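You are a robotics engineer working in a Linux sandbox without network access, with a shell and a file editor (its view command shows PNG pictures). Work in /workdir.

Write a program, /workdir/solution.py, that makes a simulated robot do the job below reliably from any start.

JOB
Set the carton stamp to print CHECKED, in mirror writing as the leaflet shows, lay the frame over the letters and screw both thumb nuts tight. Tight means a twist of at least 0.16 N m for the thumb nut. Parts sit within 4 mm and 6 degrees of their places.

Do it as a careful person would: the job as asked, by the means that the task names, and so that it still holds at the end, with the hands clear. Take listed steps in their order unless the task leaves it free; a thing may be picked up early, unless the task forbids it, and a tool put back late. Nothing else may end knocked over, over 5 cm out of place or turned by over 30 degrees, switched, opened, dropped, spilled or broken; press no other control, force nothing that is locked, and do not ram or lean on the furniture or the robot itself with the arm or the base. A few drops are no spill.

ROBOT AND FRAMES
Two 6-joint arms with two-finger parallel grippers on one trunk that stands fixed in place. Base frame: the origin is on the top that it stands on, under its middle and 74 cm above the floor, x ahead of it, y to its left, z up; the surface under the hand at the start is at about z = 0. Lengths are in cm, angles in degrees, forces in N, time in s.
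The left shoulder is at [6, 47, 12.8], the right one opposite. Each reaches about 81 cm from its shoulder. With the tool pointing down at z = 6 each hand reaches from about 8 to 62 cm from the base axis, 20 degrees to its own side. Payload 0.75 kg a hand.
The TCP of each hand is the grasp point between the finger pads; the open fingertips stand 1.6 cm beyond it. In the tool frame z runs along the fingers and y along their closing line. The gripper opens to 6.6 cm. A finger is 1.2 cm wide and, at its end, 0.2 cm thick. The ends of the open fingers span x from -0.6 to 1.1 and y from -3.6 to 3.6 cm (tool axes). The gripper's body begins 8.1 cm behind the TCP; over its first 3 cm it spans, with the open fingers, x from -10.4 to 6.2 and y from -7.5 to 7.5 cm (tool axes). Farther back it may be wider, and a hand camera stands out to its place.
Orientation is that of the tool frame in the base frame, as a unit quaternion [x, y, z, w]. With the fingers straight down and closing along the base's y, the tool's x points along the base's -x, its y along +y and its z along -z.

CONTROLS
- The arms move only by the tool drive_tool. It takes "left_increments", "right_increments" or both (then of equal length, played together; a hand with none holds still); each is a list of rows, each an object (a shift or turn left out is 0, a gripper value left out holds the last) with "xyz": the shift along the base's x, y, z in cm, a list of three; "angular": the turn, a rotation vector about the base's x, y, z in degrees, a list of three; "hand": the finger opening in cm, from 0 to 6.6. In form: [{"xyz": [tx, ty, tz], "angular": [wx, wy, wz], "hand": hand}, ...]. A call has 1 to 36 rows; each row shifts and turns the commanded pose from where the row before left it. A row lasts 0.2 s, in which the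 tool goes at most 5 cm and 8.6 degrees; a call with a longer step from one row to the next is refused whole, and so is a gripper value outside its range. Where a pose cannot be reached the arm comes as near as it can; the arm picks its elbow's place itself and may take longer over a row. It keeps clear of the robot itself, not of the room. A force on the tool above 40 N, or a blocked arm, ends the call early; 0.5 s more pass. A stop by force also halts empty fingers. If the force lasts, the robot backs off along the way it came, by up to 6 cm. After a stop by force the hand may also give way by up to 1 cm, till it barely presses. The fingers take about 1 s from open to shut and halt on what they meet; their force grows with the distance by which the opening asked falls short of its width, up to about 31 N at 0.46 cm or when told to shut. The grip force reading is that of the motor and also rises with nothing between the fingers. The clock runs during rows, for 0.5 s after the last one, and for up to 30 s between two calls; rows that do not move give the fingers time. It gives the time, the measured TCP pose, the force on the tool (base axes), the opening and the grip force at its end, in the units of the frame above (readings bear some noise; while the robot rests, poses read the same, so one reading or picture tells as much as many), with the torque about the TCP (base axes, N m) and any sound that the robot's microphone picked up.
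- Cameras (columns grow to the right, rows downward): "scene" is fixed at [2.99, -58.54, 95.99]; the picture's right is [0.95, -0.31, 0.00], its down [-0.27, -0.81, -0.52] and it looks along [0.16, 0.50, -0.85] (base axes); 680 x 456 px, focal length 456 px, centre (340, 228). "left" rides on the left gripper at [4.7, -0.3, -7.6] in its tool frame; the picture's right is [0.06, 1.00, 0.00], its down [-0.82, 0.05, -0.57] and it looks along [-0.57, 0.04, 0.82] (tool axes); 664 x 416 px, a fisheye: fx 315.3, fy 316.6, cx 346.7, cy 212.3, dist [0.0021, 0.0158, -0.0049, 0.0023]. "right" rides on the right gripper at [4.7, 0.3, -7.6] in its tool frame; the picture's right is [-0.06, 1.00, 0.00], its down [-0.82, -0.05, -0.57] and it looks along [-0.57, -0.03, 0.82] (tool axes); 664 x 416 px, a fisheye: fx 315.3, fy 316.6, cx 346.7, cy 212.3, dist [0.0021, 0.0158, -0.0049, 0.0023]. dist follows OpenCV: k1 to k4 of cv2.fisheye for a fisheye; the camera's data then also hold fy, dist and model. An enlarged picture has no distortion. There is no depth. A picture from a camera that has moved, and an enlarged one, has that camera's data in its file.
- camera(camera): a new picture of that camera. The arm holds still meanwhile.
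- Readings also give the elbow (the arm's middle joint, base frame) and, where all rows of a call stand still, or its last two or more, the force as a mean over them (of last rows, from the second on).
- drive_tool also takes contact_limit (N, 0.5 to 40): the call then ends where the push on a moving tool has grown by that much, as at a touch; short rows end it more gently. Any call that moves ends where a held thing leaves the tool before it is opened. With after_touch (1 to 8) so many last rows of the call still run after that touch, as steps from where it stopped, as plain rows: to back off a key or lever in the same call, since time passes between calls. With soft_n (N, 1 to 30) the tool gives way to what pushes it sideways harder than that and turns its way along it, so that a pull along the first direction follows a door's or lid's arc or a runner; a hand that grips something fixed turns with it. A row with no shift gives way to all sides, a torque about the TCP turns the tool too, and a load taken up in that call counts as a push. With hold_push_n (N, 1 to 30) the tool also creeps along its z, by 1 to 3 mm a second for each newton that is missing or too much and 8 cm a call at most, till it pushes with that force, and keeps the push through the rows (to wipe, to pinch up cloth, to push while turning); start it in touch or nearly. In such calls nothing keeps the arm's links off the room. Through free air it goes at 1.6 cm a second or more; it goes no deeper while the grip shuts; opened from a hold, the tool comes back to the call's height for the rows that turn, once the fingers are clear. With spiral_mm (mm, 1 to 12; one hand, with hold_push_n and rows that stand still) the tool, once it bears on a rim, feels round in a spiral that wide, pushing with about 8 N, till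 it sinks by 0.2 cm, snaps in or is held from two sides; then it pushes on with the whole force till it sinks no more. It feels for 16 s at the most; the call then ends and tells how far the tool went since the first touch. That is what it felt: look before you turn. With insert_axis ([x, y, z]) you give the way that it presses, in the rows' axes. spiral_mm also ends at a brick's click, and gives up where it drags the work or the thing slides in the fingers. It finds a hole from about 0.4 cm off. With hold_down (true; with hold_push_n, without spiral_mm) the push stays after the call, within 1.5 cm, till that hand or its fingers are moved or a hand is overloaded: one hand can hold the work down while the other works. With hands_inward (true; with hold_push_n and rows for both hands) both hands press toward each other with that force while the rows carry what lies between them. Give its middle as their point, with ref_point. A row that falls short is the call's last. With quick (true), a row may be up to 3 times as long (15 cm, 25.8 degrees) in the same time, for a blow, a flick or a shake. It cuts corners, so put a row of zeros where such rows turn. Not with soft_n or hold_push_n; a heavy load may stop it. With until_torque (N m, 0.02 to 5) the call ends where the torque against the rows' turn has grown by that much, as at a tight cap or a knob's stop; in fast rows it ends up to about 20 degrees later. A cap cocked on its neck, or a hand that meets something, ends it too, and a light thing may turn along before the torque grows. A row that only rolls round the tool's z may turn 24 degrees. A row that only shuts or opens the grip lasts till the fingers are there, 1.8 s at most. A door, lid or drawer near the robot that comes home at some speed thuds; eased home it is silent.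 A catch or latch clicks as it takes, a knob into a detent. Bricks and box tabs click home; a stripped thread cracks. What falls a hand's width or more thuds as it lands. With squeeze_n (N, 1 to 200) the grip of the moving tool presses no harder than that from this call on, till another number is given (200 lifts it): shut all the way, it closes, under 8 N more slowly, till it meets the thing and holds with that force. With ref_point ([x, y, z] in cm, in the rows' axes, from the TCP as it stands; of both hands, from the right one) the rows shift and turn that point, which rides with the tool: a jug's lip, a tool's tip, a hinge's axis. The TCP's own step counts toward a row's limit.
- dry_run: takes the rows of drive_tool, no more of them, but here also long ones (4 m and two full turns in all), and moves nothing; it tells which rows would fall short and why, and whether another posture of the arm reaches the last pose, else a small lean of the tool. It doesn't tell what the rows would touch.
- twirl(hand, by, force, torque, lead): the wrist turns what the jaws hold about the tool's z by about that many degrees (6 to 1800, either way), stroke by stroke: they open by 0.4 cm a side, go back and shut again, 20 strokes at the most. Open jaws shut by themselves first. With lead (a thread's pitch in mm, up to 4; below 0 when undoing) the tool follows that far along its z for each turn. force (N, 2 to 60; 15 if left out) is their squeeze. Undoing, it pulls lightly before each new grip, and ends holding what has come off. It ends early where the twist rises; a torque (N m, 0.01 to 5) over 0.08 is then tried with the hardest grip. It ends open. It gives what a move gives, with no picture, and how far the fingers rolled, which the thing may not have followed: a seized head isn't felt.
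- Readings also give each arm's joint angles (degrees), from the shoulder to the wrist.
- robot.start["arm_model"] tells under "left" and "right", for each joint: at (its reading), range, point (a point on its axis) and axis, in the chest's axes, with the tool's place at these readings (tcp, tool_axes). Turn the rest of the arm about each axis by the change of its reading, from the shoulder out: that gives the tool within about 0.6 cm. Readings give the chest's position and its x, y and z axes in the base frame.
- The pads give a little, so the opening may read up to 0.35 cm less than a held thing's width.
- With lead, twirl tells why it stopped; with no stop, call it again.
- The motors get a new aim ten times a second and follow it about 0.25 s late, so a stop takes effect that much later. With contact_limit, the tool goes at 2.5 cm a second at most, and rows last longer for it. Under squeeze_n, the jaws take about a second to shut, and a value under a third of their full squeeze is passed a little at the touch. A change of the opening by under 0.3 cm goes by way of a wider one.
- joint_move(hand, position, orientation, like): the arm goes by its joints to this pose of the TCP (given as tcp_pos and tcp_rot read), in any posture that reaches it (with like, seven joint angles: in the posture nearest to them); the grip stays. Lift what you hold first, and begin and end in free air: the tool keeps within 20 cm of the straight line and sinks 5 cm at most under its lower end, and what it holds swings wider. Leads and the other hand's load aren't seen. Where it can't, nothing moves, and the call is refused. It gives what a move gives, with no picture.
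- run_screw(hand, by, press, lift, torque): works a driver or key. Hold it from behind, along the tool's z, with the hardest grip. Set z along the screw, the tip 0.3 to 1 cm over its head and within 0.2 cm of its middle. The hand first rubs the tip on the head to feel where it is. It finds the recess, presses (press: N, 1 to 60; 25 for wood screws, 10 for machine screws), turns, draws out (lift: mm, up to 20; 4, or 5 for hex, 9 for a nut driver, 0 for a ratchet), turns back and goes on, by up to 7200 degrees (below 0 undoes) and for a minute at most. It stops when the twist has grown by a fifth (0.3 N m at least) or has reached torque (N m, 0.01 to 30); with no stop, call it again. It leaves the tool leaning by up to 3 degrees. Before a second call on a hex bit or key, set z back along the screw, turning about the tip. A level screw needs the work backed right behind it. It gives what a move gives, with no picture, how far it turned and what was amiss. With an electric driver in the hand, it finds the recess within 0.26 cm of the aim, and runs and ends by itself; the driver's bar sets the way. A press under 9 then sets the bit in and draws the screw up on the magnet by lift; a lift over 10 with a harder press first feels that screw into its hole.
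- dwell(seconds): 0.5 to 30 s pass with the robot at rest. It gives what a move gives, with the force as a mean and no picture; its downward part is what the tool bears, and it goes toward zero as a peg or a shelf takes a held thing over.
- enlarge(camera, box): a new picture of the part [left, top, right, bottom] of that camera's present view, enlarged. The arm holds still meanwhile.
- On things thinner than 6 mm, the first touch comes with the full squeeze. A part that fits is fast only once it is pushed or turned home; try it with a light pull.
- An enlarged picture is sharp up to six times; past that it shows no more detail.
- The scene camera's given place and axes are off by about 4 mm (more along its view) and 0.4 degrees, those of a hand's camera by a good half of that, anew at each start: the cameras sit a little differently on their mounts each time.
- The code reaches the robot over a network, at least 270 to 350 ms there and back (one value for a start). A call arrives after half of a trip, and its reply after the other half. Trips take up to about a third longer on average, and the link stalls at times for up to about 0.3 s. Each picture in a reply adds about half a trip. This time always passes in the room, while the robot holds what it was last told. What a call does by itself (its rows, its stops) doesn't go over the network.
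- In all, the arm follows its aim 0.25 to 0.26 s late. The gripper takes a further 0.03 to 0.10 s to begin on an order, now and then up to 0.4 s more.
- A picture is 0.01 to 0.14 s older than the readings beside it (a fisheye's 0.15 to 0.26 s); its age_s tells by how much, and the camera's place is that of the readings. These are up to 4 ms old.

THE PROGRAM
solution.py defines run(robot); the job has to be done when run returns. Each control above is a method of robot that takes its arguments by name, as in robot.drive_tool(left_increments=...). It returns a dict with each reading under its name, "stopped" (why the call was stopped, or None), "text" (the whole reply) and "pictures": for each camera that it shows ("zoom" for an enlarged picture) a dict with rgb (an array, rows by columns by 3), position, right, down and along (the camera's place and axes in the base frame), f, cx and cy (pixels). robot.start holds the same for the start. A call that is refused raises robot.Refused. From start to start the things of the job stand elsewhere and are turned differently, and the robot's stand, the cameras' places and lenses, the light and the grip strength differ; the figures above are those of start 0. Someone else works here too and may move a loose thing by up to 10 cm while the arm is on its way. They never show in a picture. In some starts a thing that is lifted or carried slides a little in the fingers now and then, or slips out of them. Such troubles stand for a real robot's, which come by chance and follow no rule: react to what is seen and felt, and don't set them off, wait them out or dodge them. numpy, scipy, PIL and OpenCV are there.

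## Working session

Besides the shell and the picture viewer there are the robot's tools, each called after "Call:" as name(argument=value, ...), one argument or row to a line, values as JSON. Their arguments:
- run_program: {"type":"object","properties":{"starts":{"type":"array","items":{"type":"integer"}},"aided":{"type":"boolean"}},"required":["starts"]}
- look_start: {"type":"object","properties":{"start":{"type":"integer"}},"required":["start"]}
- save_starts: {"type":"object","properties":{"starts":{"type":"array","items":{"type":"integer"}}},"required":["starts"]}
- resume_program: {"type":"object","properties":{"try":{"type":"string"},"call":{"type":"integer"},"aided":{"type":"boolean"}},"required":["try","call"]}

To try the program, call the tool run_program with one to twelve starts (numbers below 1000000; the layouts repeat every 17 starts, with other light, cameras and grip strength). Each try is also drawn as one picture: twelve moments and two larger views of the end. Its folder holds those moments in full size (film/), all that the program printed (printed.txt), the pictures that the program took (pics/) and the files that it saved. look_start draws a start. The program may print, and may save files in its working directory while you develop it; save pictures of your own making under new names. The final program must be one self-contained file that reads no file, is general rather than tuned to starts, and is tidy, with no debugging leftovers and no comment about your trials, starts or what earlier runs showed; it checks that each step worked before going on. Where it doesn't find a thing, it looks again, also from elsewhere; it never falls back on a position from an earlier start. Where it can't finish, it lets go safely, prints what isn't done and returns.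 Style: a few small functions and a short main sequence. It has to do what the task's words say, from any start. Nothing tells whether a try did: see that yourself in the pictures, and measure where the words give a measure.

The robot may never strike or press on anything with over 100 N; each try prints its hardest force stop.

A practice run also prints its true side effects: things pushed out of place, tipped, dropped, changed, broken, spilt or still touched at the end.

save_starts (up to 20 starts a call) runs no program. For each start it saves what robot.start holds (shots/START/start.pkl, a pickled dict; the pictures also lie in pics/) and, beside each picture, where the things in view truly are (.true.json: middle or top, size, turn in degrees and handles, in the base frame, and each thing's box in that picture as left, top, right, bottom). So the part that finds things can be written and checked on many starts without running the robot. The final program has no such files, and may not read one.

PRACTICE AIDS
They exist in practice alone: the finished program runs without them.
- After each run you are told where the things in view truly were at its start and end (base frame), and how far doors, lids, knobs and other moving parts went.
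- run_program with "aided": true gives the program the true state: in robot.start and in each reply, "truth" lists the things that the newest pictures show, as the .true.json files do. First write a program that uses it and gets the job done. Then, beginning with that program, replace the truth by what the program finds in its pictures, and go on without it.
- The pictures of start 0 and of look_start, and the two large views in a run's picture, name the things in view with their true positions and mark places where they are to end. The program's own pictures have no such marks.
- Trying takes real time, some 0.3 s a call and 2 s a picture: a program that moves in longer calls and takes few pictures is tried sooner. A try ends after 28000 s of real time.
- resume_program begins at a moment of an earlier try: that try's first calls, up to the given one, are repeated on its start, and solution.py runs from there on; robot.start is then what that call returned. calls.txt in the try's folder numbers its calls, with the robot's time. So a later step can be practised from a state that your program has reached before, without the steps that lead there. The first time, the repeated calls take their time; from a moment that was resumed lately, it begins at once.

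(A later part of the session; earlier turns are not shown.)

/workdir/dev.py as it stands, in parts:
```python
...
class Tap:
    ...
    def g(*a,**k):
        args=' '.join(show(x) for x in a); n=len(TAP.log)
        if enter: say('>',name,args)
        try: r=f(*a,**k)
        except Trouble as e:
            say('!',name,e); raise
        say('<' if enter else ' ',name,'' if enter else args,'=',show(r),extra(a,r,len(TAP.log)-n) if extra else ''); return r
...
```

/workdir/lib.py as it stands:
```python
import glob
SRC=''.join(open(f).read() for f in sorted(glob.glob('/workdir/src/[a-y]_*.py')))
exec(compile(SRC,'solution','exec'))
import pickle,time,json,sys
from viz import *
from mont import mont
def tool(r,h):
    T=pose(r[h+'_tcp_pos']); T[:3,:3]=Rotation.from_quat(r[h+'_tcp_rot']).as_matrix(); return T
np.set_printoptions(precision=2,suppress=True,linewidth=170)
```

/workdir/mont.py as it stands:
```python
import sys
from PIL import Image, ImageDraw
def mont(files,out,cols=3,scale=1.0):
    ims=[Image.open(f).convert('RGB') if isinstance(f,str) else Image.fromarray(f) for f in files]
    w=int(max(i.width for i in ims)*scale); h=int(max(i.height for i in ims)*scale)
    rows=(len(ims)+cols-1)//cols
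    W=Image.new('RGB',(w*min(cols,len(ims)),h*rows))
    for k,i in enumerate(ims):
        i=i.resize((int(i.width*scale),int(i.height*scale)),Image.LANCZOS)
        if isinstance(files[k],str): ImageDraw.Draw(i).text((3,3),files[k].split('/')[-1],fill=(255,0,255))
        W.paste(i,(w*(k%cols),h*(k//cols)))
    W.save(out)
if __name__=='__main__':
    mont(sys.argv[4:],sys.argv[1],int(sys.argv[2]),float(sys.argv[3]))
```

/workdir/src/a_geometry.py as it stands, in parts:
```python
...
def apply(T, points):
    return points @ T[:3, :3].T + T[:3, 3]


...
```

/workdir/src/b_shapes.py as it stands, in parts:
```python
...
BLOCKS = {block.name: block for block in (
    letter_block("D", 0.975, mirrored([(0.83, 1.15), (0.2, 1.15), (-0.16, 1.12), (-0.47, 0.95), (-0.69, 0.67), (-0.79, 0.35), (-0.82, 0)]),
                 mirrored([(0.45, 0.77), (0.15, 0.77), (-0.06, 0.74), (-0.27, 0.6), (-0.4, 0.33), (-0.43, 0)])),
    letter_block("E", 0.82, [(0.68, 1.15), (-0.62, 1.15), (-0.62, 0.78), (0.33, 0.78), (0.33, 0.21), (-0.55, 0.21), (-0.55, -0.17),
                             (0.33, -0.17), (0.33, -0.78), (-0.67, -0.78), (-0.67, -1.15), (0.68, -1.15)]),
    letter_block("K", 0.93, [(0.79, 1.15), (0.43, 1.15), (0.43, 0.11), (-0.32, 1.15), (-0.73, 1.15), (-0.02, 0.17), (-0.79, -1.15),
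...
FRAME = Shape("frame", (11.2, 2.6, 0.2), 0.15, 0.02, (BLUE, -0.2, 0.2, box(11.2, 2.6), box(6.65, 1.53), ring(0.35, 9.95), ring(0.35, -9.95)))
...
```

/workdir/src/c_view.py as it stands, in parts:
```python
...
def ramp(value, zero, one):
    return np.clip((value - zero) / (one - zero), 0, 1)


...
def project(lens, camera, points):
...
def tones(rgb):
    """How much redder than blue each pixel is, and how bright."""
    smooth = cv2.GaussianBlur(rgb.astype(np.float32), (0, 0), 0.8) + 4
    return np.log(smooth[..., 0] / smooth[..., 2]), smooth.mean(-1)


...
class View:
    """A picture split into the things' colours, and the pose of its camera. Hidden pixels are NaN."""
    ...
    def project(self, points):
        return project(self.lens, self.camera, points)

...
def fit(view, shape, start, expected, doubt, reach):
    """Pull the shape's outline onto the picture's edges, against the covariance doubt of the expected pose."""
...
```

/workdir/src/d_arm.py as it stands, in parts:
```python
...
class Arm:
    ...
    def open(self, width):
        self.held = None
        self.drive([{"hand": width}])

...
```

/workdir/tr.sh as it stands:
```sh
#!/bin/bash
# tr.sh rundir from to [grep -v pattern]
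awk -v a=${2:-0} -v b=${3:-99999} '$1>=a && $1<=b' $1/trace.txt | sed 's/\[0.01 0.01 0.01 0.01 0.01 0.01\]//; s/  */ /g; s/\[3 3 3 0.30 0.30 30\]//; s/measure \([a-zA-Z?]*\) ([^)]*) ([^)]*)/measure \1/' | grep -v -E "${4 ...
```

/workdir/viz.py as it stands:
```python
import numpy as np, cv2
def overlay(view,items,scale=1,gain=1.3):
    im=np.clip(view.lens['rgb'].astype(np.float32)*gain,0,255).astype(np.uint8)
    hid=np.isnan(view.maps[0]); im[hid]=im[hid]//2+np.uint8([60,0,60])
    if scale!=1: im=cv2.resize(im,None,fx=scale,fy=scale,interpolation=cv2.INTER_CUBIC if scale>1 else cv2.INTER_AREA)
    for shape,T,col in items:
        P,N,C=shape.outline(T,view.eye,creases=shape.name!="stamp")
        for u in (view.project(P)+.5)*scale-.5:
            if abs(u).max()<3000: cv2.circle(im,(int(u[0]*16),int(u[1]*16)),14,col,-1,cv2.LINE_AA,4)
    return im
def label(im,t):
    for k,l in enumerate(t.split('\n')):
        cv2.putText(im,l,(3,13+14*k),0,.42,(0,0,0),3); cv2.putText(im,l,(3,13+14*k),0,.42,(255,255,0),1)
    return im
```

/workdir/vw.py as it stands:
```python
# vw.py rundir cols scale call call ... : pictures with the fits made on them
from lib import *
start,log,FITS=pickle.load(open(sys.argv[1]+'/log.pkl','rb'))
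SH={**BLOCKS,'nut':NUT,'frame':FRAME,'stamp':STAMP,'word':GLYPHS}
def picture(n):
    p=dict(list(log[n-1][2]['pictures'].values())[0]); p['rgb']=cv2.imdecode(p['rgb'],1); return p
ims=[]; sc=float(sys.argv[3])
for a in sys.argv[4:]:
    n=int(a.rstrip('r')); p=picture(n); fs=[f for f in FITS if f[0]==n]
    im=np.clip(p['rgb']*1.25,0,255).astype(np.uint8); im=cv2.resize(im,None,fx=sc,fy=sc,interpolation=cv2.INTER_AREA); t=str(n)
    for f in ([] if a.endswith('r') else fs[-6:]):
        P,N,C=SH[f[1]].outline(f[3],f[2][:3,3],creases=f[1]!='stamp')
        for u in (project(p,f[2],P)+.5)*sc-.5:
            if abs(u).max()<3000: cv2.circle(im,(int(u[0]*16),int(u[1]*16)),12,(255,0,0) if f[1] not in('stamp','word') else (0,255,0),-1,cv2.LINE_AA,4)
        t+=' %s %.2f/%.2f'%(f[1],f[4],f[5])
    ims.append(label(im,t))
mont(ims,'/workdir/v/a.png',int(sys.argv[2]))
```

View /workdir/v/a.png

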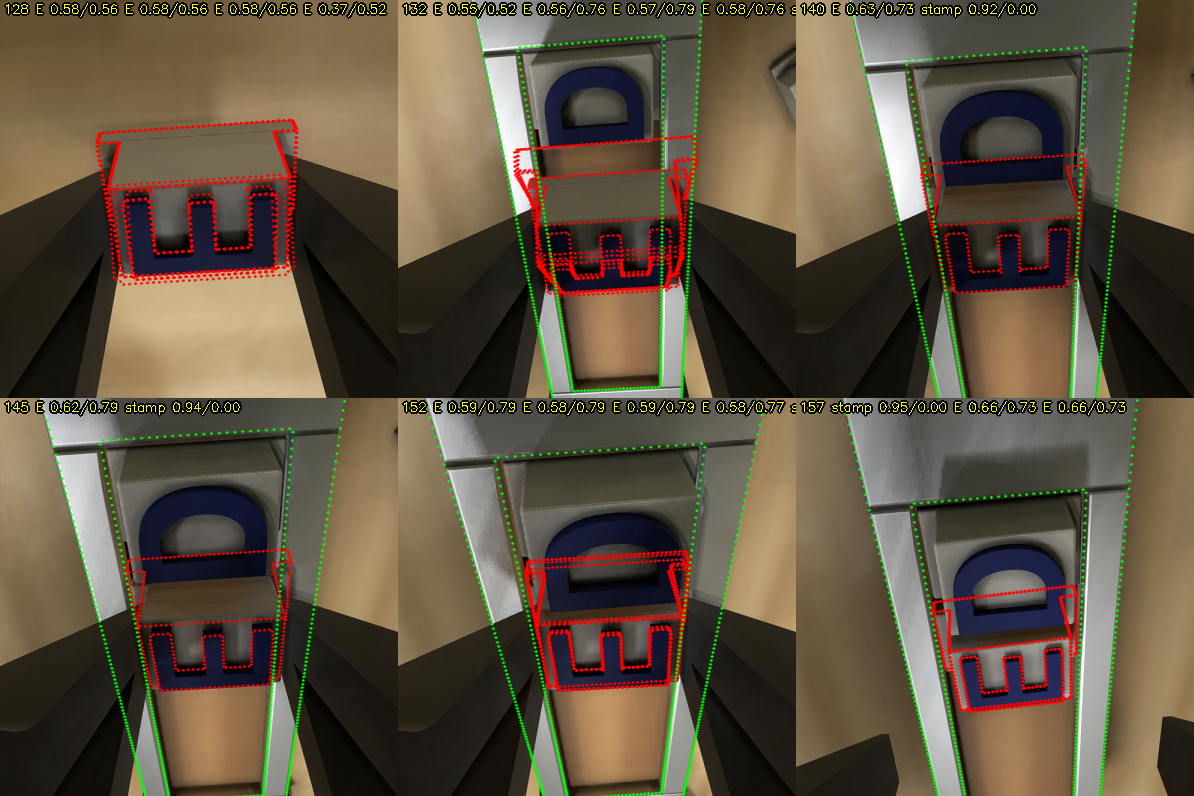

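```bash
cd /workdir; n=$(grep -n 'check the C does not' runs/012_start9/trace.txt | head -1 | awk '{print $2}'); echo $n; ./tr.sh runs/012_start9 $((n-32)) $((n+45)) 'recognise|measure [A-Z] |< pick|> approach|> find|> pick' 190 | head -62
```

```text
234
 205 356.0 move right (29.95 -10.50 14.70 y90.5 t179.3) 0.50 = True n1 miss [-0.01 0.31 -0.1 -0.38 -0.06 0.04] F [2.0, 3.1, 0.4]
 206 356.0 measure_held right = None #206 sh0.38 grip [ 0.1 0.01 1.11 -0.11 1.24 0.11]
 206 356.0 measure stamp 0.30 = (29.96 -9.86 9.10 y-90.0 t0.0) #206 sh0.92 e [-0.21 0.05 0.17 1.22 2.45 -2.54]
 206 356.0 observe right = (0.79 0.03 4.57 y0.2 t0.8) [0.79 0.03 4.57 0.04 0.83 0.2 ]
 209 360.6 move right (29.95 -10.44 12.56 y90.1 t178.8) 0.30 = True n3 miss [ 0.13 0.05 0.27 0.59 -0.13 -0.06] F [-0.8, -1.2, -0.3]
 215 367.2 move right (29.95 -10.34 11.86 y90.1 t178.8) 0.09 = False n6 miss [-0.03 0.1 0.13 0.17 -0.05 0.14] F [0.9, 0.7, -0.5]
 216 367.2 measure_held right = None #216 sh0.71 grip [ 0.13 0.01 1.11 -0.6 2.51 1.44]
 216 367.2 measure stamp 0.30 = (29.95 -9.86 9.10 y-90.0 t0.0) #216 sh0.92 e [-0.2 0.05 0.17 1.22 2.51 -2.78]
 216 367.2 observe right = (0.38 0.06 1.52 y-1.6 t1.0) [ 0.38 0.06 1.52 0.29 0.92 -1.58]
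 219 371.1 move right (29.96 -10.35 11.87 y91.5 t177.4) 0.09 = True n3 miss [-0.04 0.07 -0.06 -0.12 0.23 -0.07] F [-2.1, -1.6, -2.2]
 220 371.1 measure_held right = None #220 sh0.62 grip [ 0.23 -0. 1.05 -0.02 5.74 1.4 ]
 220 371.1 measure stamp 0.30 = (29.95 -9.86 9.10 y-90.0 t0.0) #220 sh0.92 e [-0.2 0.05 0.18 1.15 2.51 -2.75]
 220 371.1 observe right = (0.27 0.05 1.79 y-0.0 t3.2) [ 0.27 0.05 1.79 -0.55 3.13 -0.03]
 222 374.0 move right (29.96 -10.40 11.82 y91.4 t174.3) 0.09 = True n2 miss [ 0.04 0. -0.09 0.37 -0.04 -0.35] F [-1.3, -3.3, -0.8]
 223 374.0 measure_held right = None #223 sh0.37 grip [0.16 0. 1.13 0.29 4.99 1.19]
 223 374.0 measure stamp 0.30 = (29.95 -9.86 9.10 y-90.0 t0.0) #223 sh0.92 e [-0.21 0.05 0.17 1.13 2.51 -2.74]
 223 374.0 observe right = (0.36 -0.01 1.69 y0.5 t1.5) [ 0.36 -0.01 1.69 -0.46 -1.38 0.49]
 224 378.4 press right 4 12 = None tool (29.97 -10.03 10.82 y91.5 t174.3) F [-0.7, 0.3, 5.9] | 
 225 378.4 measure_held right = None #225 sh0.57 grip [-0.19 0.08 1.35 -2.02 -6.48 -1.81]
 225 378.4 measure stamp 0.30 = (29.95 -9.87 9.10 y-90.0 t0.0) #225 sh0.92 e [-0.21 0.06 0.17 1.05 2.51 -2.81]
 225 378.4 observe right = (0.40 0.11 0.41 y3.3 t12.6) [ 0.4 0.11 0.41 2.17 -12.42 3.47]
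 226 383.1 press right 3 14 [ 0. 1. -0.] = None tool (29.98 -9.84 10.83 y91.0 t173.7) F [-3.3, -6.6, 4.9] | 
 227 383.1 measure_held right = None #227 sh0.34 grip [-0.32 0.05 1.51 -0.92 -7.52 -0.3 ]
 227 383.1 measure stamp 0.30 = (29.95 -9.87 9.10 y-90.0 t0.0) #227 sh0.92 e [-0.22 0.06 0.18 0.98 2.48 -2.81]
 227 383.1 observe right = (0.33 0.11 0.28 y1.2 t14.1) [ 0.33 0.11 0.28 0.85 -14.09 1.25]
 228 387.7 press right 3 14 [ 0. 1. -0.] = None tool (29.99 -9.76 10.84 y90.9 t173.5) F [-3.4, -5.8, 5.0] | 
 229 387.7 measure_held right = None #229 sh0.46 grip [-0.38 0.05 1.6 -0.39 -7.34 -0.1 ]
 229 387.7 measure stamp 0.30 = (29.95 -9.87 9.10 y-90.0 t0.0) #229 sh0.91 e [-0.23 0.07 0.18 0.92 2.48 -2.83]
 229 387.7 observe right = (0.35 0.11 0.19 y0.9 t14.0) [ 0.35 0.11 0.19 0.34 -13.95 0.97]
 230 392.3 press right 3 14 [ 0. 1. -0.] = None tool (30.00 -9.70 10.84 y90.9 t173.5) F [-4.2, -7.2, 4.7] | 
 231 392.3 measure_held right = None #231 sh0.39 grip [-0.42 0.04 1.66 0.22 -7.14 -0.03]
 231 392.3 measure stamp 0.30 = (29.95 -9.88 9.10 y-90.0 t0.0) #231 sh0.91 e [-0.24 0.08 0.18 0.85 2.47 -2.84]
 231 392.3 observe right = (0.33 0.09 0.14 y0.9 t13.8) [ 0.33 0.09 0.14 -0.25 -13.81 0.86]
 234 396.3 measure stamp 0.30 = (29.95 -9.87 9.10 y-90.0 t0.0) #234 sh0.95 e [-0.23 0.07 0.15 0.85 2.39 -2.59]
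 234 396.3 ! check the C does not sit in its place
 234 396.3 ! set_letter the C does not sit in its place
 234 396.3 > recover (-0.20 0.00 0.75 y0.0 t0.0)
 236 399.7 < recover = None 
 236 399.7 > set_letter C (-0.20 0.00 0.75 y0.0 t0.0)
 236 399.7 < find = C(44.73 -2.14 1.21 y158.0 t1.1) 
 239 410.8 move right (44.77 -7.44 7.54 y-111.1 t138.3) 0.80 = True n1 miss [-0.23 -0.16 -0.61 -0.08 0.75 -0.05] F [0.4, -0.6, 1.3]
 240 410.8 inspect right C(44.73 -2.14 1.21 y158.0 t1.1) = None #240
 240 410.8 < approach = Pick(7.95 right hand(-0.32 0.56 1.10 y90.0 t137.7) False) 
 243 415.8 move right (44.19 -4.12 3.75 y-108.9 t137.7) 0.15 = True n3 miss [-0.08 -0.06 0.14 0.03 -0.07 -0.09] F [-1.3, -0.7, 0.0]
 244 415.8 inspect right C(43.94 -1.60 0.57 y161.1 t0.0) = None #244
 250 423.2 move right (44.04 -2.20 1.77 y-109.0 t137.7) 0.10 = False n6 miss [-0.13 -0.02 0.05 -0.19 0.15 0.17] F [0.9, 1.3, -0.3]
 251 424.7 close right = None w 1.71
 253 426.2 measure_held right = None #253 sh0.48 grip [ 0.16 -0.04 1.25 50.24 31.01 86.38]
 253 426.2 > set_down right (-0.20 0.00 0.75 y0.0 t0.0)
 258 437.6 move right (11.15 2.40 4.14 y-89.0 t143.0) 0.30 = True n3 miss [-0.08 0.02 0.2 0.42 -0.18 0.17] F [0.2, -2.7, -0.3]
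 259 441.2 press right 2 14 = None tool (11.26 2.86 2.55 y-89.1 t142.5) F [0.1, 0.8, 0.5] | 
 261 443.9 < set_down = None 
 261 443.9 < find = C(11.11 3.47 1.35 y180.0 t0.0) 
 265 453.6 move right (11.39 3.47 9.60 y180.0 t180.0) 0.80 = True n1 miss [ 0.19 -0.13 0.12 0.64 0.5 -0.3 ] F [-0.1, 2.3, -0.5]
 266 453.6 inspect right C(11.11 3.47 1.35 y180.0 t0.0) = None #266
 266 453.6 < approach = Pick(0.00 right hand(-0.28 0.00 1.25 y-0.0 t180.0) True) 
 269 458.3 move right (11.81 3.33 5.19 y-175.1 t179.9) 0.15 = True n3 miss [ 0.04 0.1 0.1 0.24 -0.29 -0.14] F [0.1, -4.3, -0.1]
 270 458.3 inspect right C(11.53 3.31 1.14 y-175.1 t0.1) = None #270
 276 465.7 move right (11.77 3.31 2.35 y-174.9 t180.0) 0.10 = False n6 miss [-0.08 0.06 0.05 -0.01 -0.09 0.23] F [0.2, 3.4, -0.6]
 277 467.1 close right = None w 2.68
 279 468.6 measure_held right = None #279 sh0.76 grip [ 0.34 0.01 1.23 0.3 -0.2 0.13]
```

```bash
cd /workdir; python3 vw.py runs/012_start9 3 0.6 206r 216r 223 225 231 234
```

```text
(no output)
```

View /workdir/v/a.png

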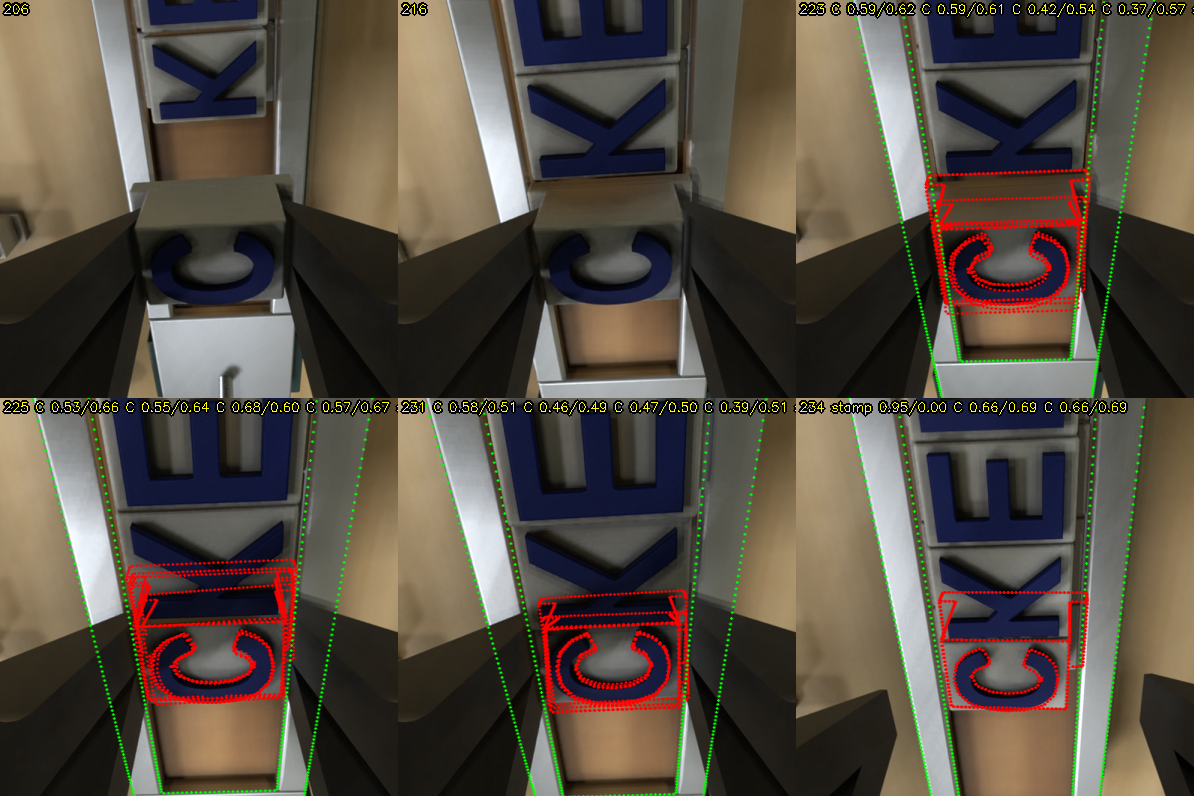

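```bash
cd /workdir; cat lib.py t9.py | head -70
```

```text
import glob
SRC=''.join(open(f).read() for f in sorted(glob.glob('/workdir/src/[a-y]_*.py')))
exec(compile(SRC,'solution','exec'))
import pickle,time,json,sys
from viz import *
from mont import mont
def tool(r,h):
    T=pose(r[h+'_tcp_pos']); T[:3,:3]=Rotation.from_quat(r[h+'_tcp_rot']).as_matrix(); return T
np.set_printoptions(precision=2,suppress=True,linewidth=170)
from lib import *
start,log,FITS=pickle.load(open('runs/011_start2/log.pkl','rb'))
def picture(n):
    p=dict(list(log[n-1][2]['pictures'].values())[0]); p['rgb']=cv2.imdecode(p['rgb'],1); return p
ims=[]
for f in FITS:
    if f[1]=='nut' and f[0]>26 and f[12] is not None:
        v=View(picture(f[0]),f[2],f[11]); v.maps[:,np.unpackbits(f[12])[:v.maps[0].size].reshape(v.maps[0].shape)>0]=np.nan
        r=fit(v,NUT,f[3],f[3],spread(.5,.5,.5,5,5,1),.4)
        print(f[0],'%.2f'%r.share,'z %.2f'%r.pose[2,3],'range %.2f'%norm(r.pose[:3,3]-v.eye),'tilt',tipping(r.pose[:3,2],UP),'sig',np.sqrt(np.diag(r.covariance)))
        ims.append(overlay(v,[(NUT,r.pose,(255,0,0))],.5))
mont(ims[:12],'v/a.png',4)
```

```bash
cd /workdir; cat > rl.py <<'E'
from lib import *
class Run:
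    def __init__(s,d):
        s.d=d; s.start,s.log,s.fits=pickle.load(open(d+'/log.pkl','rb'))
    def picture(s,n):
        p=dict(list(s.log[n-1][2]['pictures'].values())[0]); p['rgb']=cv2.imdecode(p['rgb'],1); return p
    def view(s,n,name=None):
        f=[f for f in s.fits if f[0]==n and f[12] is not None and name in (None,f[1])][0]
        v=View(s.picture(n),f[2],f[11]); v.maps[:,np.unpackbits(f[12])[:v.maps[0].size].reshape(v.maps[0].shape)>0]=np.nan
        return v,f
E
cat > t10.py <<'E'
from rl import *
acc={}
for d in sorted(glob.glob('runs/012_*')):
    r=Run(d); done=set()
    for f in r.fits:
        if f[1] in 'DEKCH' and f[0]>27 and f[4]>0.68 and f[3][2,2]>.95 and f[0] not in done and r.log[f[0]-1][0]=='enlarge' and f[3][2,3]<3:
            done.add(f[0]); p=r.picture(f[0]); T=f[3]
            xs=np.arange(-1.2,1.2,.01); ys=np.arange(-1.5,1.5,.01)
            P=np.stack(np.broadcast_arrays(xs[None],-ys[:,None],1.355),-1)
            uv=project(p,f[2],apply(T,P)); im=cv2.remap(p['rgb'],uv,None,cv2.INTER_LINEAR).astype(np.float32)
            v=View(p,f[2],f[11]); b=cv2.remap(v.maps[0],uv,None,cv2.INTER_LINEAR)
            acc.setdefault(f[1],[]).append((im/im.mean()*110,b,f[4],f[5]))
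ims=[]
for k in (0,1):
  for n,l in acc.items():
    if k==0: print(n,len(l),np.mean([x[2] for x in l]),np.mean([x[3] for x in l]))
    im=np.mean([x[0] for x in l],0) if k==0 else np.mean([x[1] for x in l],0)[...,None].repeat(3,2)*200
    im=im.clip(0,255).astype(np.uint8).copy()
    for r in BLOCKS[n].prisms[2][3:]:
        cv2.polylines(im,[np.int32(16*(np.array(r)*[100,-100]+[120,150]))],True,(255,0,0),1,cv2.LINE_AA,4)
    ims.append(im)
mont(ims,'v/a.png',5)
E
python3 t10.py
```

```text
D 14 0.905122739477486 0.8886155555650728
E 27 0.8836870589124932 0.9028162751031339
K 16 0.8766797862549129 0.9083276183313792
C 42 0.8605641612639591 0.8843854510951387
H 12 0.8724659654192543 0.8972053413170086
```

View /workdir/v/a.png

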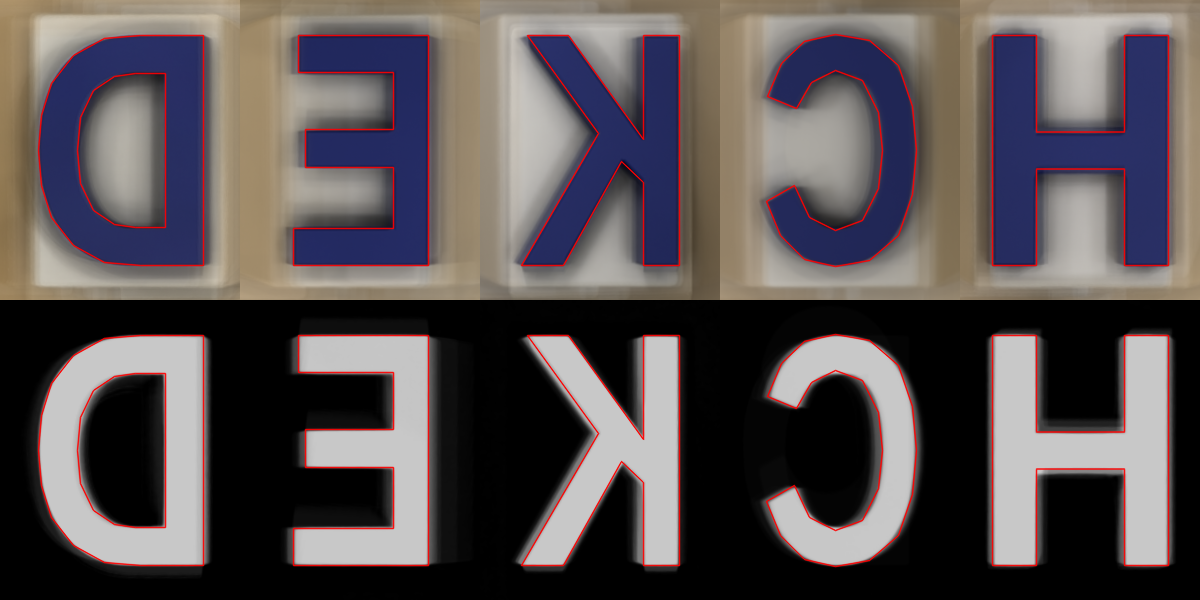

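```bash
cd /workdir; cat > t11.py <<'E'
from rl import *
ims=[[],[],[]]
for d,n,c in (('9',206,'C'),('9',234,'C'),('14',128,'E'),('14',145,'E')):
    r=Run('runs/012_start'+d); v,f=r.view(n,c); T=max([g for g in r.fits if g[0]==n and g[1]==c],key=lambda g:g[4])[3]
    u=v.project(T[:3,3]+T[:3,2]*.7); x,y=np.int32(u)
    def crop(a): return cv2.resize(np.ascontiguousarray(a[max(y-150,0):y+150,max(x-150,0):x+150]),(300,300))
    rgb=v.lens['rgb']; print(f[11], rgb.shape)
    w,l=tones(rgb)
    ims[0].append(crop(np.uint8((rgb/255.)**.6*255)))
    ims[1].append(crop(np.uint8(np.nan_to_num(v.maps[0])[...,None].repeat(3,2)*255)))
    ims[2].append(crop(cv2.applyColorMap(np.uint8(ramp(w-f[11][0],0,-1.6)*255),cv2.COLORMAP_JET)[...,::-1]))
mont(sum(ims,[]),'v/a.png',4)
E
python3 t11.py
```

```text
(np.float32(0.44219375), np.float32(142.25023)) (664, 664, 3)
(np.float32(0.44219375), np.float32(142.25023)) (664, 664, 3)
(np.float32(0.48305923), np.float32(130.8183)) (664, 664, 3)
(np.float32(0.48305923), np.float32(130.8183)) (664, 664, 3)
```

View /workdir/v/a.png

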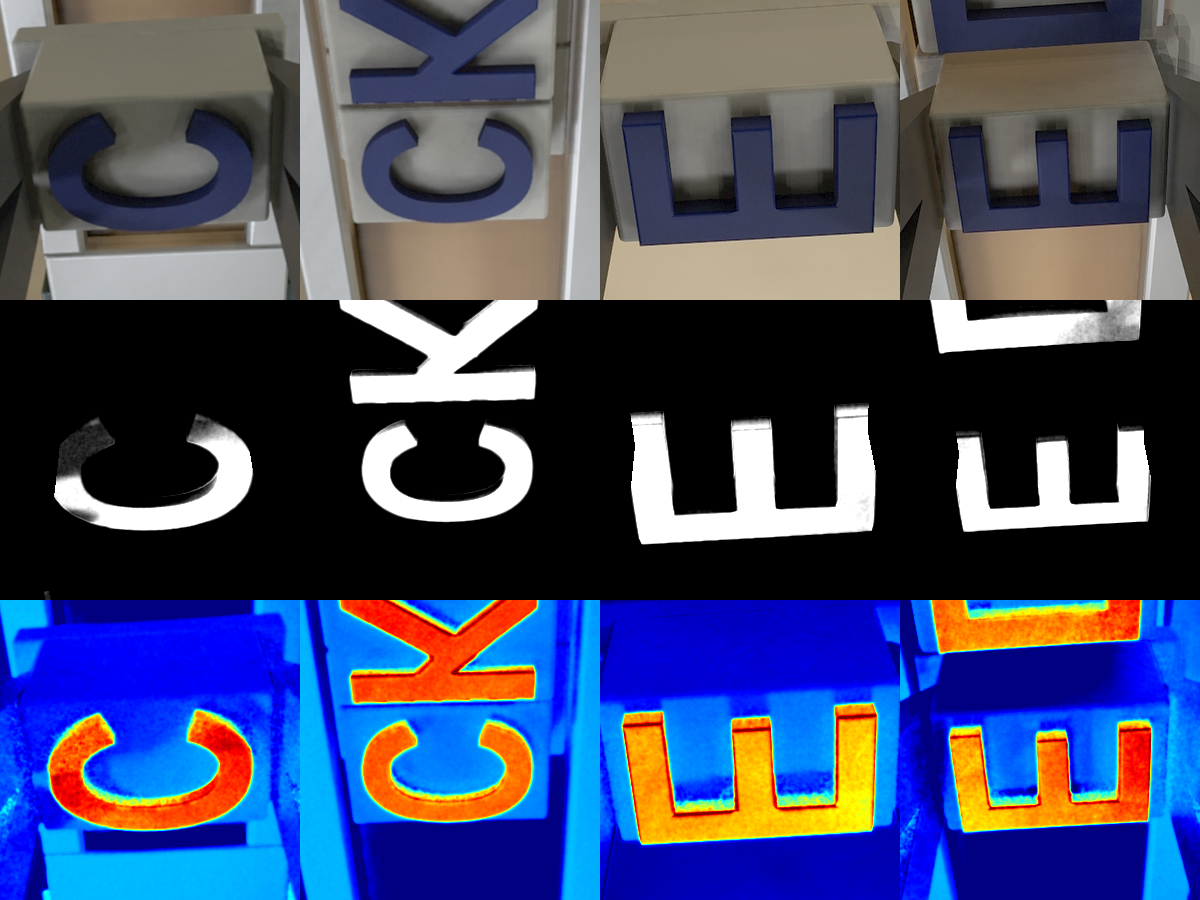

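```bash
cd /workdir; cat > t12.py <<'E'
from rl import *
import collections
def maps(v,table,lo,hi,a,b,off):
    sm=cv2.GaussianBlur(v.lens['rgb'].astype(np.float32),(0,0),.8)+off
    w,l=np.log(sm[...,0]/sm[...,2])-table[0],(sm.mean(-1)+4-off)/table[1]
    v.maps[0]=ramp(w,a,b)*ramp(l,lo,hi)+0*v.maps[1]
res=collections.defaultdict(list)
for d in sorted(glob.glob('runs/012_*')):
    r=Run(d)
    fs=[f for f in r.fits if f[1] in ('D','E','K','C','H','frame') and f[0]>27 and f[12] is not None and r.log[f[0]-1][0]=='enlarge'][::3]
    for f in fs:
        v,_=r.view(f[0],f[1]); sh={**BLOCKS,'frame':FRAME}[f[1]]
        for cfg in ((.08,.15,-.52,-1,4),(.03,.06,-.52,-1,4),(.03,.06,-.45,-.9,4),(.03,.06,-.52,-1,2),(.03,.06,-.52,-1,1),(.03,.06,-.6,-1.1,1)):
            maps(v,f[11],*cfg); g=fit(v,sh,f[7],f[8],f[9],f[10]); res[cfg,f[1]=='frame'].append((g.share,g.blue))
for k,l in res.items(): print(k,len(l),np.mean(l,0),np.percentile(l,10,axis=0))
E
python3 t12.py
```

```text
((0.08, 0.15, -0.52, -1, 4), False) 152 [0.79 0.81] [0.61 0.6 ]
((0.03, 0.06, -0.52, -1, 4), False) 152 [0.82 0.88] [0.68 0.84]
((0.03, 0.06, -0.45, -0.9, 4), False) 152 [0.82 0.89] [0.69 0.85]
((0.03, 0.06, -0.52, -1, 2), False) 152 [0.82 0.89] [0.68 0.84]
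((0.03, 0.06, -0.52, -1, 1), False) 152 [0.82 0.89] [0.69 0.84]
((0.03, 0.06, -0.6, -1.1, 1), False) 152 [0.82 0.89] [0.68 0.84]
((0.08, 0.15, -0.52, -1, 4), True) 22 [0.89 0.89] [0.82 0.82]
((0.03, 0.06, -0.52, -1, 4), True) 22 [0.9 0.9] [0.82 0.82]
((0.03, 0.06, -0.45, -0.9, 4), True) 22 [0.89 0.89] [0.82 0.82]
((0.03, 0.06, -0.52, -1, 2), True) 22 [0.9 0.9] [0.82 0.82]
((0.03, 0.06, -0.52, -1, 1), True) 22 [0.9 0.9] [0.82 0.82]
((0.03, 0.06, -0.6, -1.1, 1), True) 22 [0.89 0.89] [0.82 0.82]
```

```bash
cd /workdir; n=$(grep -m1 -n 'STOPPED' runs/012_start9/trace.txt | awk '{print $2}'); echo $n; ./tr.sh runs/012_start9 $((n-16)) $((n+6)) 'recognise|measure [A-Z] |< pick|> approach|> find|> pick' 190 | head -30
```

```text
291
 276 465.7 move right (11.77 3.31 2.35 y-174.9 t180.0) 0.10 = False n6 miss [-0.08 0.06 0.05 -0.01 -0.09 0.23] F [0.2, 3.4, -0.6]
 277 467.1 close right = None w 2.68
 279 468.6 measure_held right = None #279 sh0.76 grip [ 0.34 0.01 1.23 0.3 -0.2 0.13]
 282 475.7 move right (29.92 -10.03 14.88 y-90.0 t179.6) 0.50 = True n1 miss [ 0.09 0.04 -0.13 0.08 -0.4 -0.12] F [2.0, 2.9, 0.9]
 283 475.7 measure_held right = None #283 sh0.80 grip [ 0.33 0.01 1.23 -0.06 -0.14 -0.18]
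 283 475.7 measure stamp 0.30 = (29.91 -9.86 9.10 y-90.1 t0.0) #283 sh0.94 e [-0.27 0.09 0.21 1.07 2.58 -2.66]
 283 475.7 observe right = (0.58 -0.01 4.67 y0.2 t0.7) [ 0.58 -0.01 4.67 -0.73 0.13 0.2 ]
 289 483.2 move right (29.92 -10.03 12.68 y-90.3 t179.9) 0.30 = False n6 miss [-0.12 -0.05 -0.91 -0.15 0.18 0.34] F [0.1, -3.5, 17.7]
 291 485.5 STOPPED drive_tool stopped in row 1 (right hand): the force on the tool passed its limit at 56 N (the readings are from after the stop); the commanded pose is now the measured one
 291 485.5 ! move the right arm was stopped: stopped in row 1 (right hand): the force on the tool passed its limit at 56 N (the readings are from after the stop); the commanded pose is now t
 291 485.5 ! set_letter the right arm was stopped: stopped in row 1 (right hand): the force on the tool passed its limit at 56 N (the readings are from after the stop); the commanded pose is
 291 485.5 > recover (-0.20 0.00 0.75 y0.0 t0.0)
 291 485.5 > set_down right (-0.20 0.00 0.75 y0.0 t0.0)
 295 494.1 move right (13.66 6.01 3.78 y-0.2 t179.9) 0.30 = True n2 miss [-0.13 -0.06 0.03 -0.32 0. -0.24] F [-0.1, 0.6, 1.1]
 296 497.7 press right 2 14 = None tool (13.75 6.05 2.02 y0.1 t179.5) F [0.5, 1.0, 8.0] | stops so far: 1, the hardest at 56 N
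```

```bash
cd /workdir; n=$(grep -m1 -n 'nut has slipped' runs/012_start6/trace.txt | awk '{print $2}'); echo $n; ./tr.sh runs/012_start6 $((n-22)) $((n+75)) 'recognise|measure [A-Zn]|< pick|> approach|> find|> pick|move|measure frame|! screw_nut|recover' 200 | head -50
```

```text
461
 442 695.7 press right 2 14 = None tool (13.61 -6.19 1.48 y30.9 t164.1) F [-0.7, -0.2, 3.6] | 
 444 698.4 < set_down = None 
 444 698.4 < find = nut(13.90 -6.04 0.60 y30.0 t0.0) 
 449 711.8 inspect right nut(13.90 -6.04 0.60 y30.0 t0.0) = None #449
 449 711.8 < approach = Pick(0.00 right hand(0.08 0.06 1.30 y-140.0 t180.0) True) 
 452 715.9 inspect right nut(13.59 -5.66 0.37 y31.0 t0.0) = None #452
 458 723.2 close right = None w 2.38
 460 724.7 measure_held right = None #460 sh0.40 grip [ 0.49 -0.2 1.96 -4.33 -12.04 39.67]
 461 726.5 STOPPED drive_tool stopped in row 1 (right hand): the held thing left the tool; the commanded pose is now the measured one
 463 729.6 > screw_nut nut (9.95 0.00 1.00 y0.0 t0.0)
 463 729.6 < find = nut(39.54 -23.43 0.30 y0.2 t0.4) 
 468 740.4 inspect right nut(39.54 -23.43 0.30 y0.2 t0.4) = None #468
 468 740.4 < approach = Pick(7.83 right hand(0.43 0.00 1.23 y180.0 t165.0) False) 
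 470 744.1 inspect right nut(39.55 -23.42 0.65 y-0.1 t0.0) = None #470
 472 747.4 close right = None w 2.39
 474 748.9 measure_held right = None #474 sh0.88 grip [ 0.07 0.01 1.2 0.26 -15.82 0.05]
 474 748.9 > set_down right (9.95 0.00 1.00 y0.0 t0.0)
 479 763.4 press right 2 14 = None tool (14.12 -5.69 3.07 y-90.0 t163.9) F [-0.2, -1.2, 1.9] | 
 481 766.0 < set_down = None 
 481 766.0 < find = nut(14.11 -6.09 0.60 y90.0 t0.0) 
 484 771.4 inspect right nut(14.11 -6.09 0.60 y90.0 t0.0) = None #484
 484 771.4 < approach = Pick(0.00 right hand(0.10 0.00 1.30 y180.0 t180.0) True) 
 489 778.0 inspect right nut(14.09 -6.14 1.82 y93.0 t0.0) = None #489
 492 782.4 close right = None w 2.41
 494 783.8 measure_held right = None #494 sh0.85 grip [-0.02 0.02 1.08 0.34 0.15 -0.05]
 498 793.4 measure_held right = None #498 sh0.82 grip [-0.06 0.03 1.15 0.14 0.3 -0.04]
 498 793.4 observe right = (10.33 -0.34 4.85 y-0.6 t0.3) [10.33 -0.34 4.85 0.25 0.23 -0.57]
 507 802.3 measure_held right = None #507 sh0.73 grip [-0.06 0.02 1.17 0.1 0.53 -0.02]
 507 802.3 observe right = (9.86 0.00 2.35 y-0.0 t0.1) [ 9.86 0. 2.35 0.05 0.12 -0. ]
 508 806.2 press right 4 12 = None tool (30.31 -24.96 12.26 y89.9 t179.5) F [0.5, -0.2, -0.2] | 
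 509 806.2 measure_held right = None #509 sh0.73 grip [-0.04 0.02 1.14 0.15 -0.05 -0.03]
 509 806.2 observe right = (9.68 0.11 1.98 y0.0 t0.4) [ 9.68 0.11 1.98 0.19 -0.31 0.01]
 513 809.9 measure_held right = None #513 sh0.73 grip [-0.04 0.02 1.13 0.16 -0.19 -0.05]
 513 809.9 observe right = (9.94 0.02 2.42 y-0.4 t0.4) [ 9.94 0.02 2.42 0.34 0.22 -0.39]
 514 813.8 press right 4 12 = None tool (30.20 -25.31 11.73 y89.4 t178.6) F [-1.1, -2.0, 9.1] | 
 515 813.8 measure_held right = None #515 sh0.74 grip [-0.04 0.03 1.12 0.29 -0.18 -0.06]
 515 813.8 observe right = (10.02 0.01 1.49 y-0.4 t1.4) [10.02 0.01 1.49 1.1 0.83 -0.45]
 523 826.1 check right nut(10.02 0.01 1.49 y-0.4 t1.4) (9.95 0.00 1.00 y0.0 t0.0) [0.30 0.30 1.00 8 8 180] = None #523 sh0.62 miss [-0.04 -0.03 0.63 0.7 -0.72 0. ]
 525 881.6 twirl right 800 0.25 = None tool (30.28 -25.46 11.86 y147.1 t179.6) w 3.76 fingers rolled: 800.0 strokes: 6
 531 889.9 check right nut(9.91 -0.03 1.63 y-0.0 t1.0) (9.95 0.00 1.00 y0.0 t0.0) [0.30 0.30 1.00 8 8 180] = None #531 sh0.74 miss [-0.03 -0.02 0.1 0.55 0.08 0.03]
 533 945.6 twirl right 800 0.25 = None tool (30.24 -25.41 11.24 y146.9 t179.6) w 3.82 fingers rolled: 800.0 strokes: 6
```

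```bash
cd /workdir; ./tr.sh runs/012_start6 536 700 'recognise|measure [A-Zn]|< pick|> approach|> find|> pick|move|measure frame|! screw_nut|recover|measure_held' 170 | head -52; python3 vw.py runs/012_start6 4 0.45 449 452 460 484
```

```text
 539 954.1 check right nut(9.92 -0.02 1.10 y0.0 t0.6) (9.95 0.00 1.00 y0.0 t0.0) [0.30 0.30 1.00 8 8 180] = None #539 sh0.76 miss [-0.01 -0.01 -0.08 0.37 0.18 -0.05]
 541 1010.2 STOPPED twirl the twist at the wrist rose to the torque asked for
 541 1010.2 twirl right 800 0.25 = the twist at the wrist rose to the torque asked for tool (30.14 -25.15 11.33 y119.8 t179.5) w 3.74 fingers rolled: 653.0 strokes: 6
 547 1019.3 check right nut(9.94 -0.01 0.92 y-0.1 t0.4) (9.95 0.00 1.00 y0.0 t0.0) [0.30 0.30 1.00 8 8 180] = None #547 sh0.73 miss [-0.02 -0.03 -0.15 0.9 -0.15 -0.07]
 549 1040.5 STOPPED twirl the twist at the wrist rose to the torque asked for
 549 1040.5 twirl right 800 0.25 = the twist at the wrist rose to the torque asked for tool (29.65 -24.56 11.73 y130.0 t178.6) w 3.80 fingers rolled: 106.0 strokes: 3
 555 1049.2 check right nut(9.93 -0.03 0.85 y-0.1 t0.9) (9.95 0.00 1.00 y0.0 t0.0) [0.30 0.30 1.00 8 8 180] = None #555 sh0.75 miss [-0.02 -0.01 -0.12 0.59 -0.09 -0.07]
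 555 1049.2 < screw_nut = None 
 555 1049.2 > screw_nut nut (-9.95 0.00 1.00 y0.0 t0.0)
 583 1100.0 survey [[8 6 60] [28 4 90] [40 14 120] [44 36 0] [27 38 0] [9 26 150]] = True ?(35.80 9.64 1.61 y89.2 t99.4) nut(14.02 -6.24 0.54 y0.2 t1.0) stamp(30.21 -15.3
 583 1100.0 < find = nut(14.02 -6.24 0.54 y0.2 t1.0) 
 588 1134.0 inspect right nut(14.02 -6.24 0.54 y0.2 t1.0) = None #588
 588 1134.0 < approach = Pick(0.00 right hand(0.02 0.10 1.30 y-100.0 t180.0) True) 
 590 1137.1 inspect right nut(14.05 -6.13 0.42 y5.3 t0.0) = None #590
 596 1144.2 close right = None w 2.39
 602 1152.7 observe right = (-9.94 -0.10 4.69 y-0.2 t0.5) [-9.94 -0.1 4.69 0.34 -0.32 -0.19]
 612 1162.6 observe right = (-9.97 -0.07 2.43 y-0.0 t0.9) [-9.97 -0.07 2.43 0.88 0.22 -0. ]
 613 1166.5 press right 4 12 = None tool (30.35 -5.26 12.23 y170.9 t179.1) F [0.3, 0.3, 2.3] | 
 614 1166.5 observe right = (-10.11 0.00 1.87 y-0.0 t2.1) [-10.11 0. 1.87 1.83 0.98 -0.05]
 621 1176.1 ! check the nut does not sit in its place
 623 1179.8 > screw_nut nut (-9.95 0.00 1.00 y0.0 t0.0)
 623 1179.8 > look_around [30.38 -5.46 14.23]
 628 1189.7 < look_around = None 
 655 1239.5 survey [[8 6 60] [28 4 90] [40 14 120] [44 36 0] [27 38 0] [9 26 150]] = True ?(35.80 9.64 1.61 y89.2 t99.4) ?(26.48 -24.43 1.38 y-179.8 t178.3) nut(38.74 4.6
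 655 1239.5 < find = nut(38.74 4.61 0.66 y0.0 t0.2) 
 660 1271.7 ! inspect the nut is not where it was seen
 660 1271.7 ! approach the nut is not where it was seen
 662 1275.6 > screw_nut nut (-9.95 0.00 1.00 y0.0 t0.0)
 662 1275.6 > look_around [38.74 4.61 0.66]
 668 1293.3 < look_around = None 
 696 1347.4 survey [[8 6 60] [28 4 90] [40 14 120] [44 36 0] [27 38 0] [9 26 150]] = True ?(35.80 9.64 1.61 y89.2 t99.4) ?(26.48 -24.43 1.38 y-179.8 t178.3) ?(25.32 -3.86
 696 1347.4 < find = nut(38.74 4.76 0.72 y0.1 t0.5) 
```

View /workdir/v/a.png

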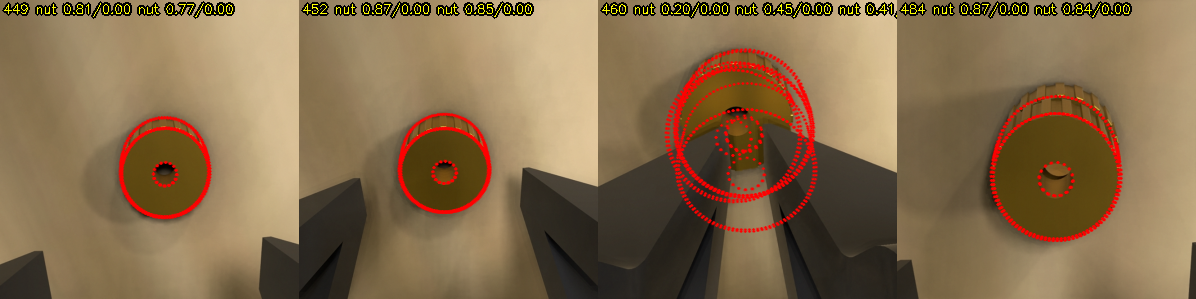

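```bash
cd /workdir; n=$(grep -m1 -n 'nut has turned' runs/012_start16/trace.txt | awk '{print $2}'); echo $n; ./tr.sh runs/012_start16 $((n-26)) $((n+30)) 'recognise|measure [A-Zn]|< pick|> approach|> find|> pick|measure frame|! screw_nut|recover' 200 | head -40; grep -h -E 'turned too far' -B3 runs/012_start6/trace.txt runs/012_start10/trace.txt | grep measure_held | cut -c1-150
```

```text
466
 440 697.5 measure_held right = None #440 sh0.96 grip [ 0.34 0.02 1.17 0.91 -8.7 -0.06]
 440 697.5 measure word [0.03 0.03 0.03 0.30 0.10 0.15] 0.30 = (20.15 -10.28 9.11 y-90.0 t0.0) #440 sh0.93 e [ 0.08 0.16 -0.1 0.59 -1.44 -3.96]
 440 697.5 observe right = (-0.08 -0.03 2.18 y-179.9 t2.0) [ -0.08 -0.03 2.18 -3.07 -0.8 -179.85]
 442 700.6 move right (20.20 -9.76 12.50 y-89.9 t171.3) 0.09 = True n2 miss [-0.06 0. 0.03 0.02 0.02 0. ] F [0.1, -3.1, -2.3]
 443 700.6 measure_held right = None #443 sh0.97 grip [ 0.35 0.02 1.17 0.73 -8.77 -0.07]
 443 700.6 measure word [0.03 0.03 0.03 0.30 0.10 0.15] 0.30 = (20.15 -10.28 9.11 y-90.0 t0.0) #443 sh0.93 e [ 0.09 0.17 -0.11 0.61 -1.47 -3.93]
 443 700.6 observe right = (-0.07 -0.02 2.25 y-179.9 t0.2) [ -0.07 -0.02 2.25 0.07 -0.35 -179.86]
 444 704.7 press right 4 12 = None tool (20.28 -9.59 10.71 y-90.3 t171.4) F [-1.5, -1.0, 7.4] | 
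 445 704.7 measure_held right = None #445 sh0.74 grip [ 0.77 0.04 1.24 1.74 -8.73 -0.03]
 445 704.7 measure word [0.03 0.03 0.03 0.30 0.10 0.15] 0.30 = (20.16 -10.29 9.10 y-89.9 t0.0) #445 sh0.93 e [ 0.09 0.17 -0.1 0.63 -1.5 -3.87]
 445 704.7 observe right = (0.19 -0.03 0.52 y179.7 t1.1) [ 0.19 -0.03 0.52 0.47 -1.71 179.69]
 448 709.0 measure word [0.03 0.03 0.03 0.30 0.10 0.15] 0.30 = (20.15 -10.28 9.10 y-89.9 t0.0) #448 sh0.97 e [ 0.13 0.16 -0.15 0.59 -1.56 -3.97]
 448 709.0 check right frame(0.19 -0.03 0.52 y179.7 t1.1) (0.00 0.00 0.20 y180.0 t0.0) [0.35 0.25 0.30 4 1.50 2] = None #448 sh0.95 miss [-0.17 -0.07 -0.02 -0.53 -0.1 -0.14]
 448 709.0 < lay_frame = None 
 448 709.0 > screw_nut nut (9.95 0.00 1.00 y0.0 t0.0)
 448 709.0 < find = nut(33.39 -24.09 0.30 y-0.5 t1.3) 
 451 721.0 move right (33.31 -24.06 8.60 y179.5 t178.7) 0.80 = True n1 miss [ 0.12 0.09 -0.65 -0.11 0.95 0.15] F [0.0, 0.6, 1.0]
 452 721.0 inspect right nut(33.39 -24.09 0.30 y-0.5 t1.3) = None #452
 452 721.0 < approach = Pick(0.00 right hand(0.10 0.00 1.30 y180.0 t180.0) True) 
 453 724.3 move right (33.24 -24.04 4.52 y177.4 t180.0) 0.15 = True n1 miss [ 0.02 0.09 -0.21 -0.03 -0.12 -0.17] F [0.0, -0.1, 0.8]
 454 724.3 inspect right nut(33.14 -24.04 0.42 y-2.6 t0.0) = None #454
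 456 727.4 move right (33.25 -23.98 1.78 y176.9 t180.0) 0.10 = True n2 miss [-0.03 -0.02 0.13 -0.39 0.16 0.18] F [0.5, 0.5, 1.4]
 457 729.0 close right = None w 2.38
 459 730.5 measure_held right = None #459 sh0.87 grip [ 0.08 0.01 1.21 0.41 -0.34 -0.07]
 462 737.4 move right (20.16 -20.31 15.10 y110.0 t179.5) 0.50 = True n1 miss [ 0.22 0.02 -0.33 0.12 0.15 -0.03] F [-0.2, 0.6, 0.3]
 463 737.4 measure_held right = None #463 sh0.81 grip [ 0.06 0.01 1.23 0.26 -0.62 -0.05]
 463 737.4 observe right = (10.08 -0.25 5.13 y20.1 t0.6) [10.08 -0.25 5.13 0.32 -0.46 20.1 ]
 464 739.5 move right (20.19 -20.30 13.43 y110.0 t179.3) 0.30 = True n1 miss [ 0.03 0.03 -0.3 -0.72 0.48 -0.09] F [-0.2, 1.0, -0.2]
 465 740.6 move right (20.19 -20.30 12.73 y110.0 t179.3) 0.09 = True n1 miss [-0. -0.05 -0.06 0. -0.06 0.06] F [0.0, -0.2, 1.1]
 466 740.6 measure_held right = None #466 sh0.56 grip [ -0.4 -0.04 1.78 0.3 -20.89 -0.03]
 466 740.6 observe right = (10.45 0.10 1.86 y19.9 t20.4) [ 10.45 0.1 1.86 3.39 -20.18 19.68]
 466 740.6 > set_down right (9.95 0.00 1.00 y0.0 t0.0)
 471 758.7 move right (7.89 -6.24 3.60 y60.0 t159.1) 0.30 = True n2 miss [-0.1 -0.04 0.04 0.04 0.01 0.01] F [0.2, 0.6, 0.2]
 472 762.5 press right 2 14 = None tool (7.97 -6.31 1.95 y59.9 t159.2) F [0.1, -1.1, 1.2] | 
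 474 765.3 < set_down = None 
 474 765.3 > screw_nut nut (9.95 0.00 1.00 y0.0 t0.0)
 474 765.3 < find = nut(14.66 -26.80 0.31 y-0.7 t1.2) 
 478 782.0 move right (13.48 -28.46 8.36 y-120.4 t165.1) 0.80 = True n1 miss [ 0.16 0.24 -0.13 -0.17 -0.12 0.36] F [0.4, -0.1, 1.3]
 479 782.0 inspect right nut(14.66 -26.80 0.31 y-0.7 t1.2) = None #479
 479 782.0 < approach = Pick(5.80 right hand(-0.12 -0.21 1.28 y-120.0 t165.0) False) 
 124  204.5   measure_held  right  = None #124 sh0.48 grip [ -0.46  -0.03   1.53   0.16 -24.55   0.5 ]
 246  411.6   measure_held  right  = None #246 sh0.52 grip [ -0.03  -0.01   0.99   0.19 -29.37   0.15]
```

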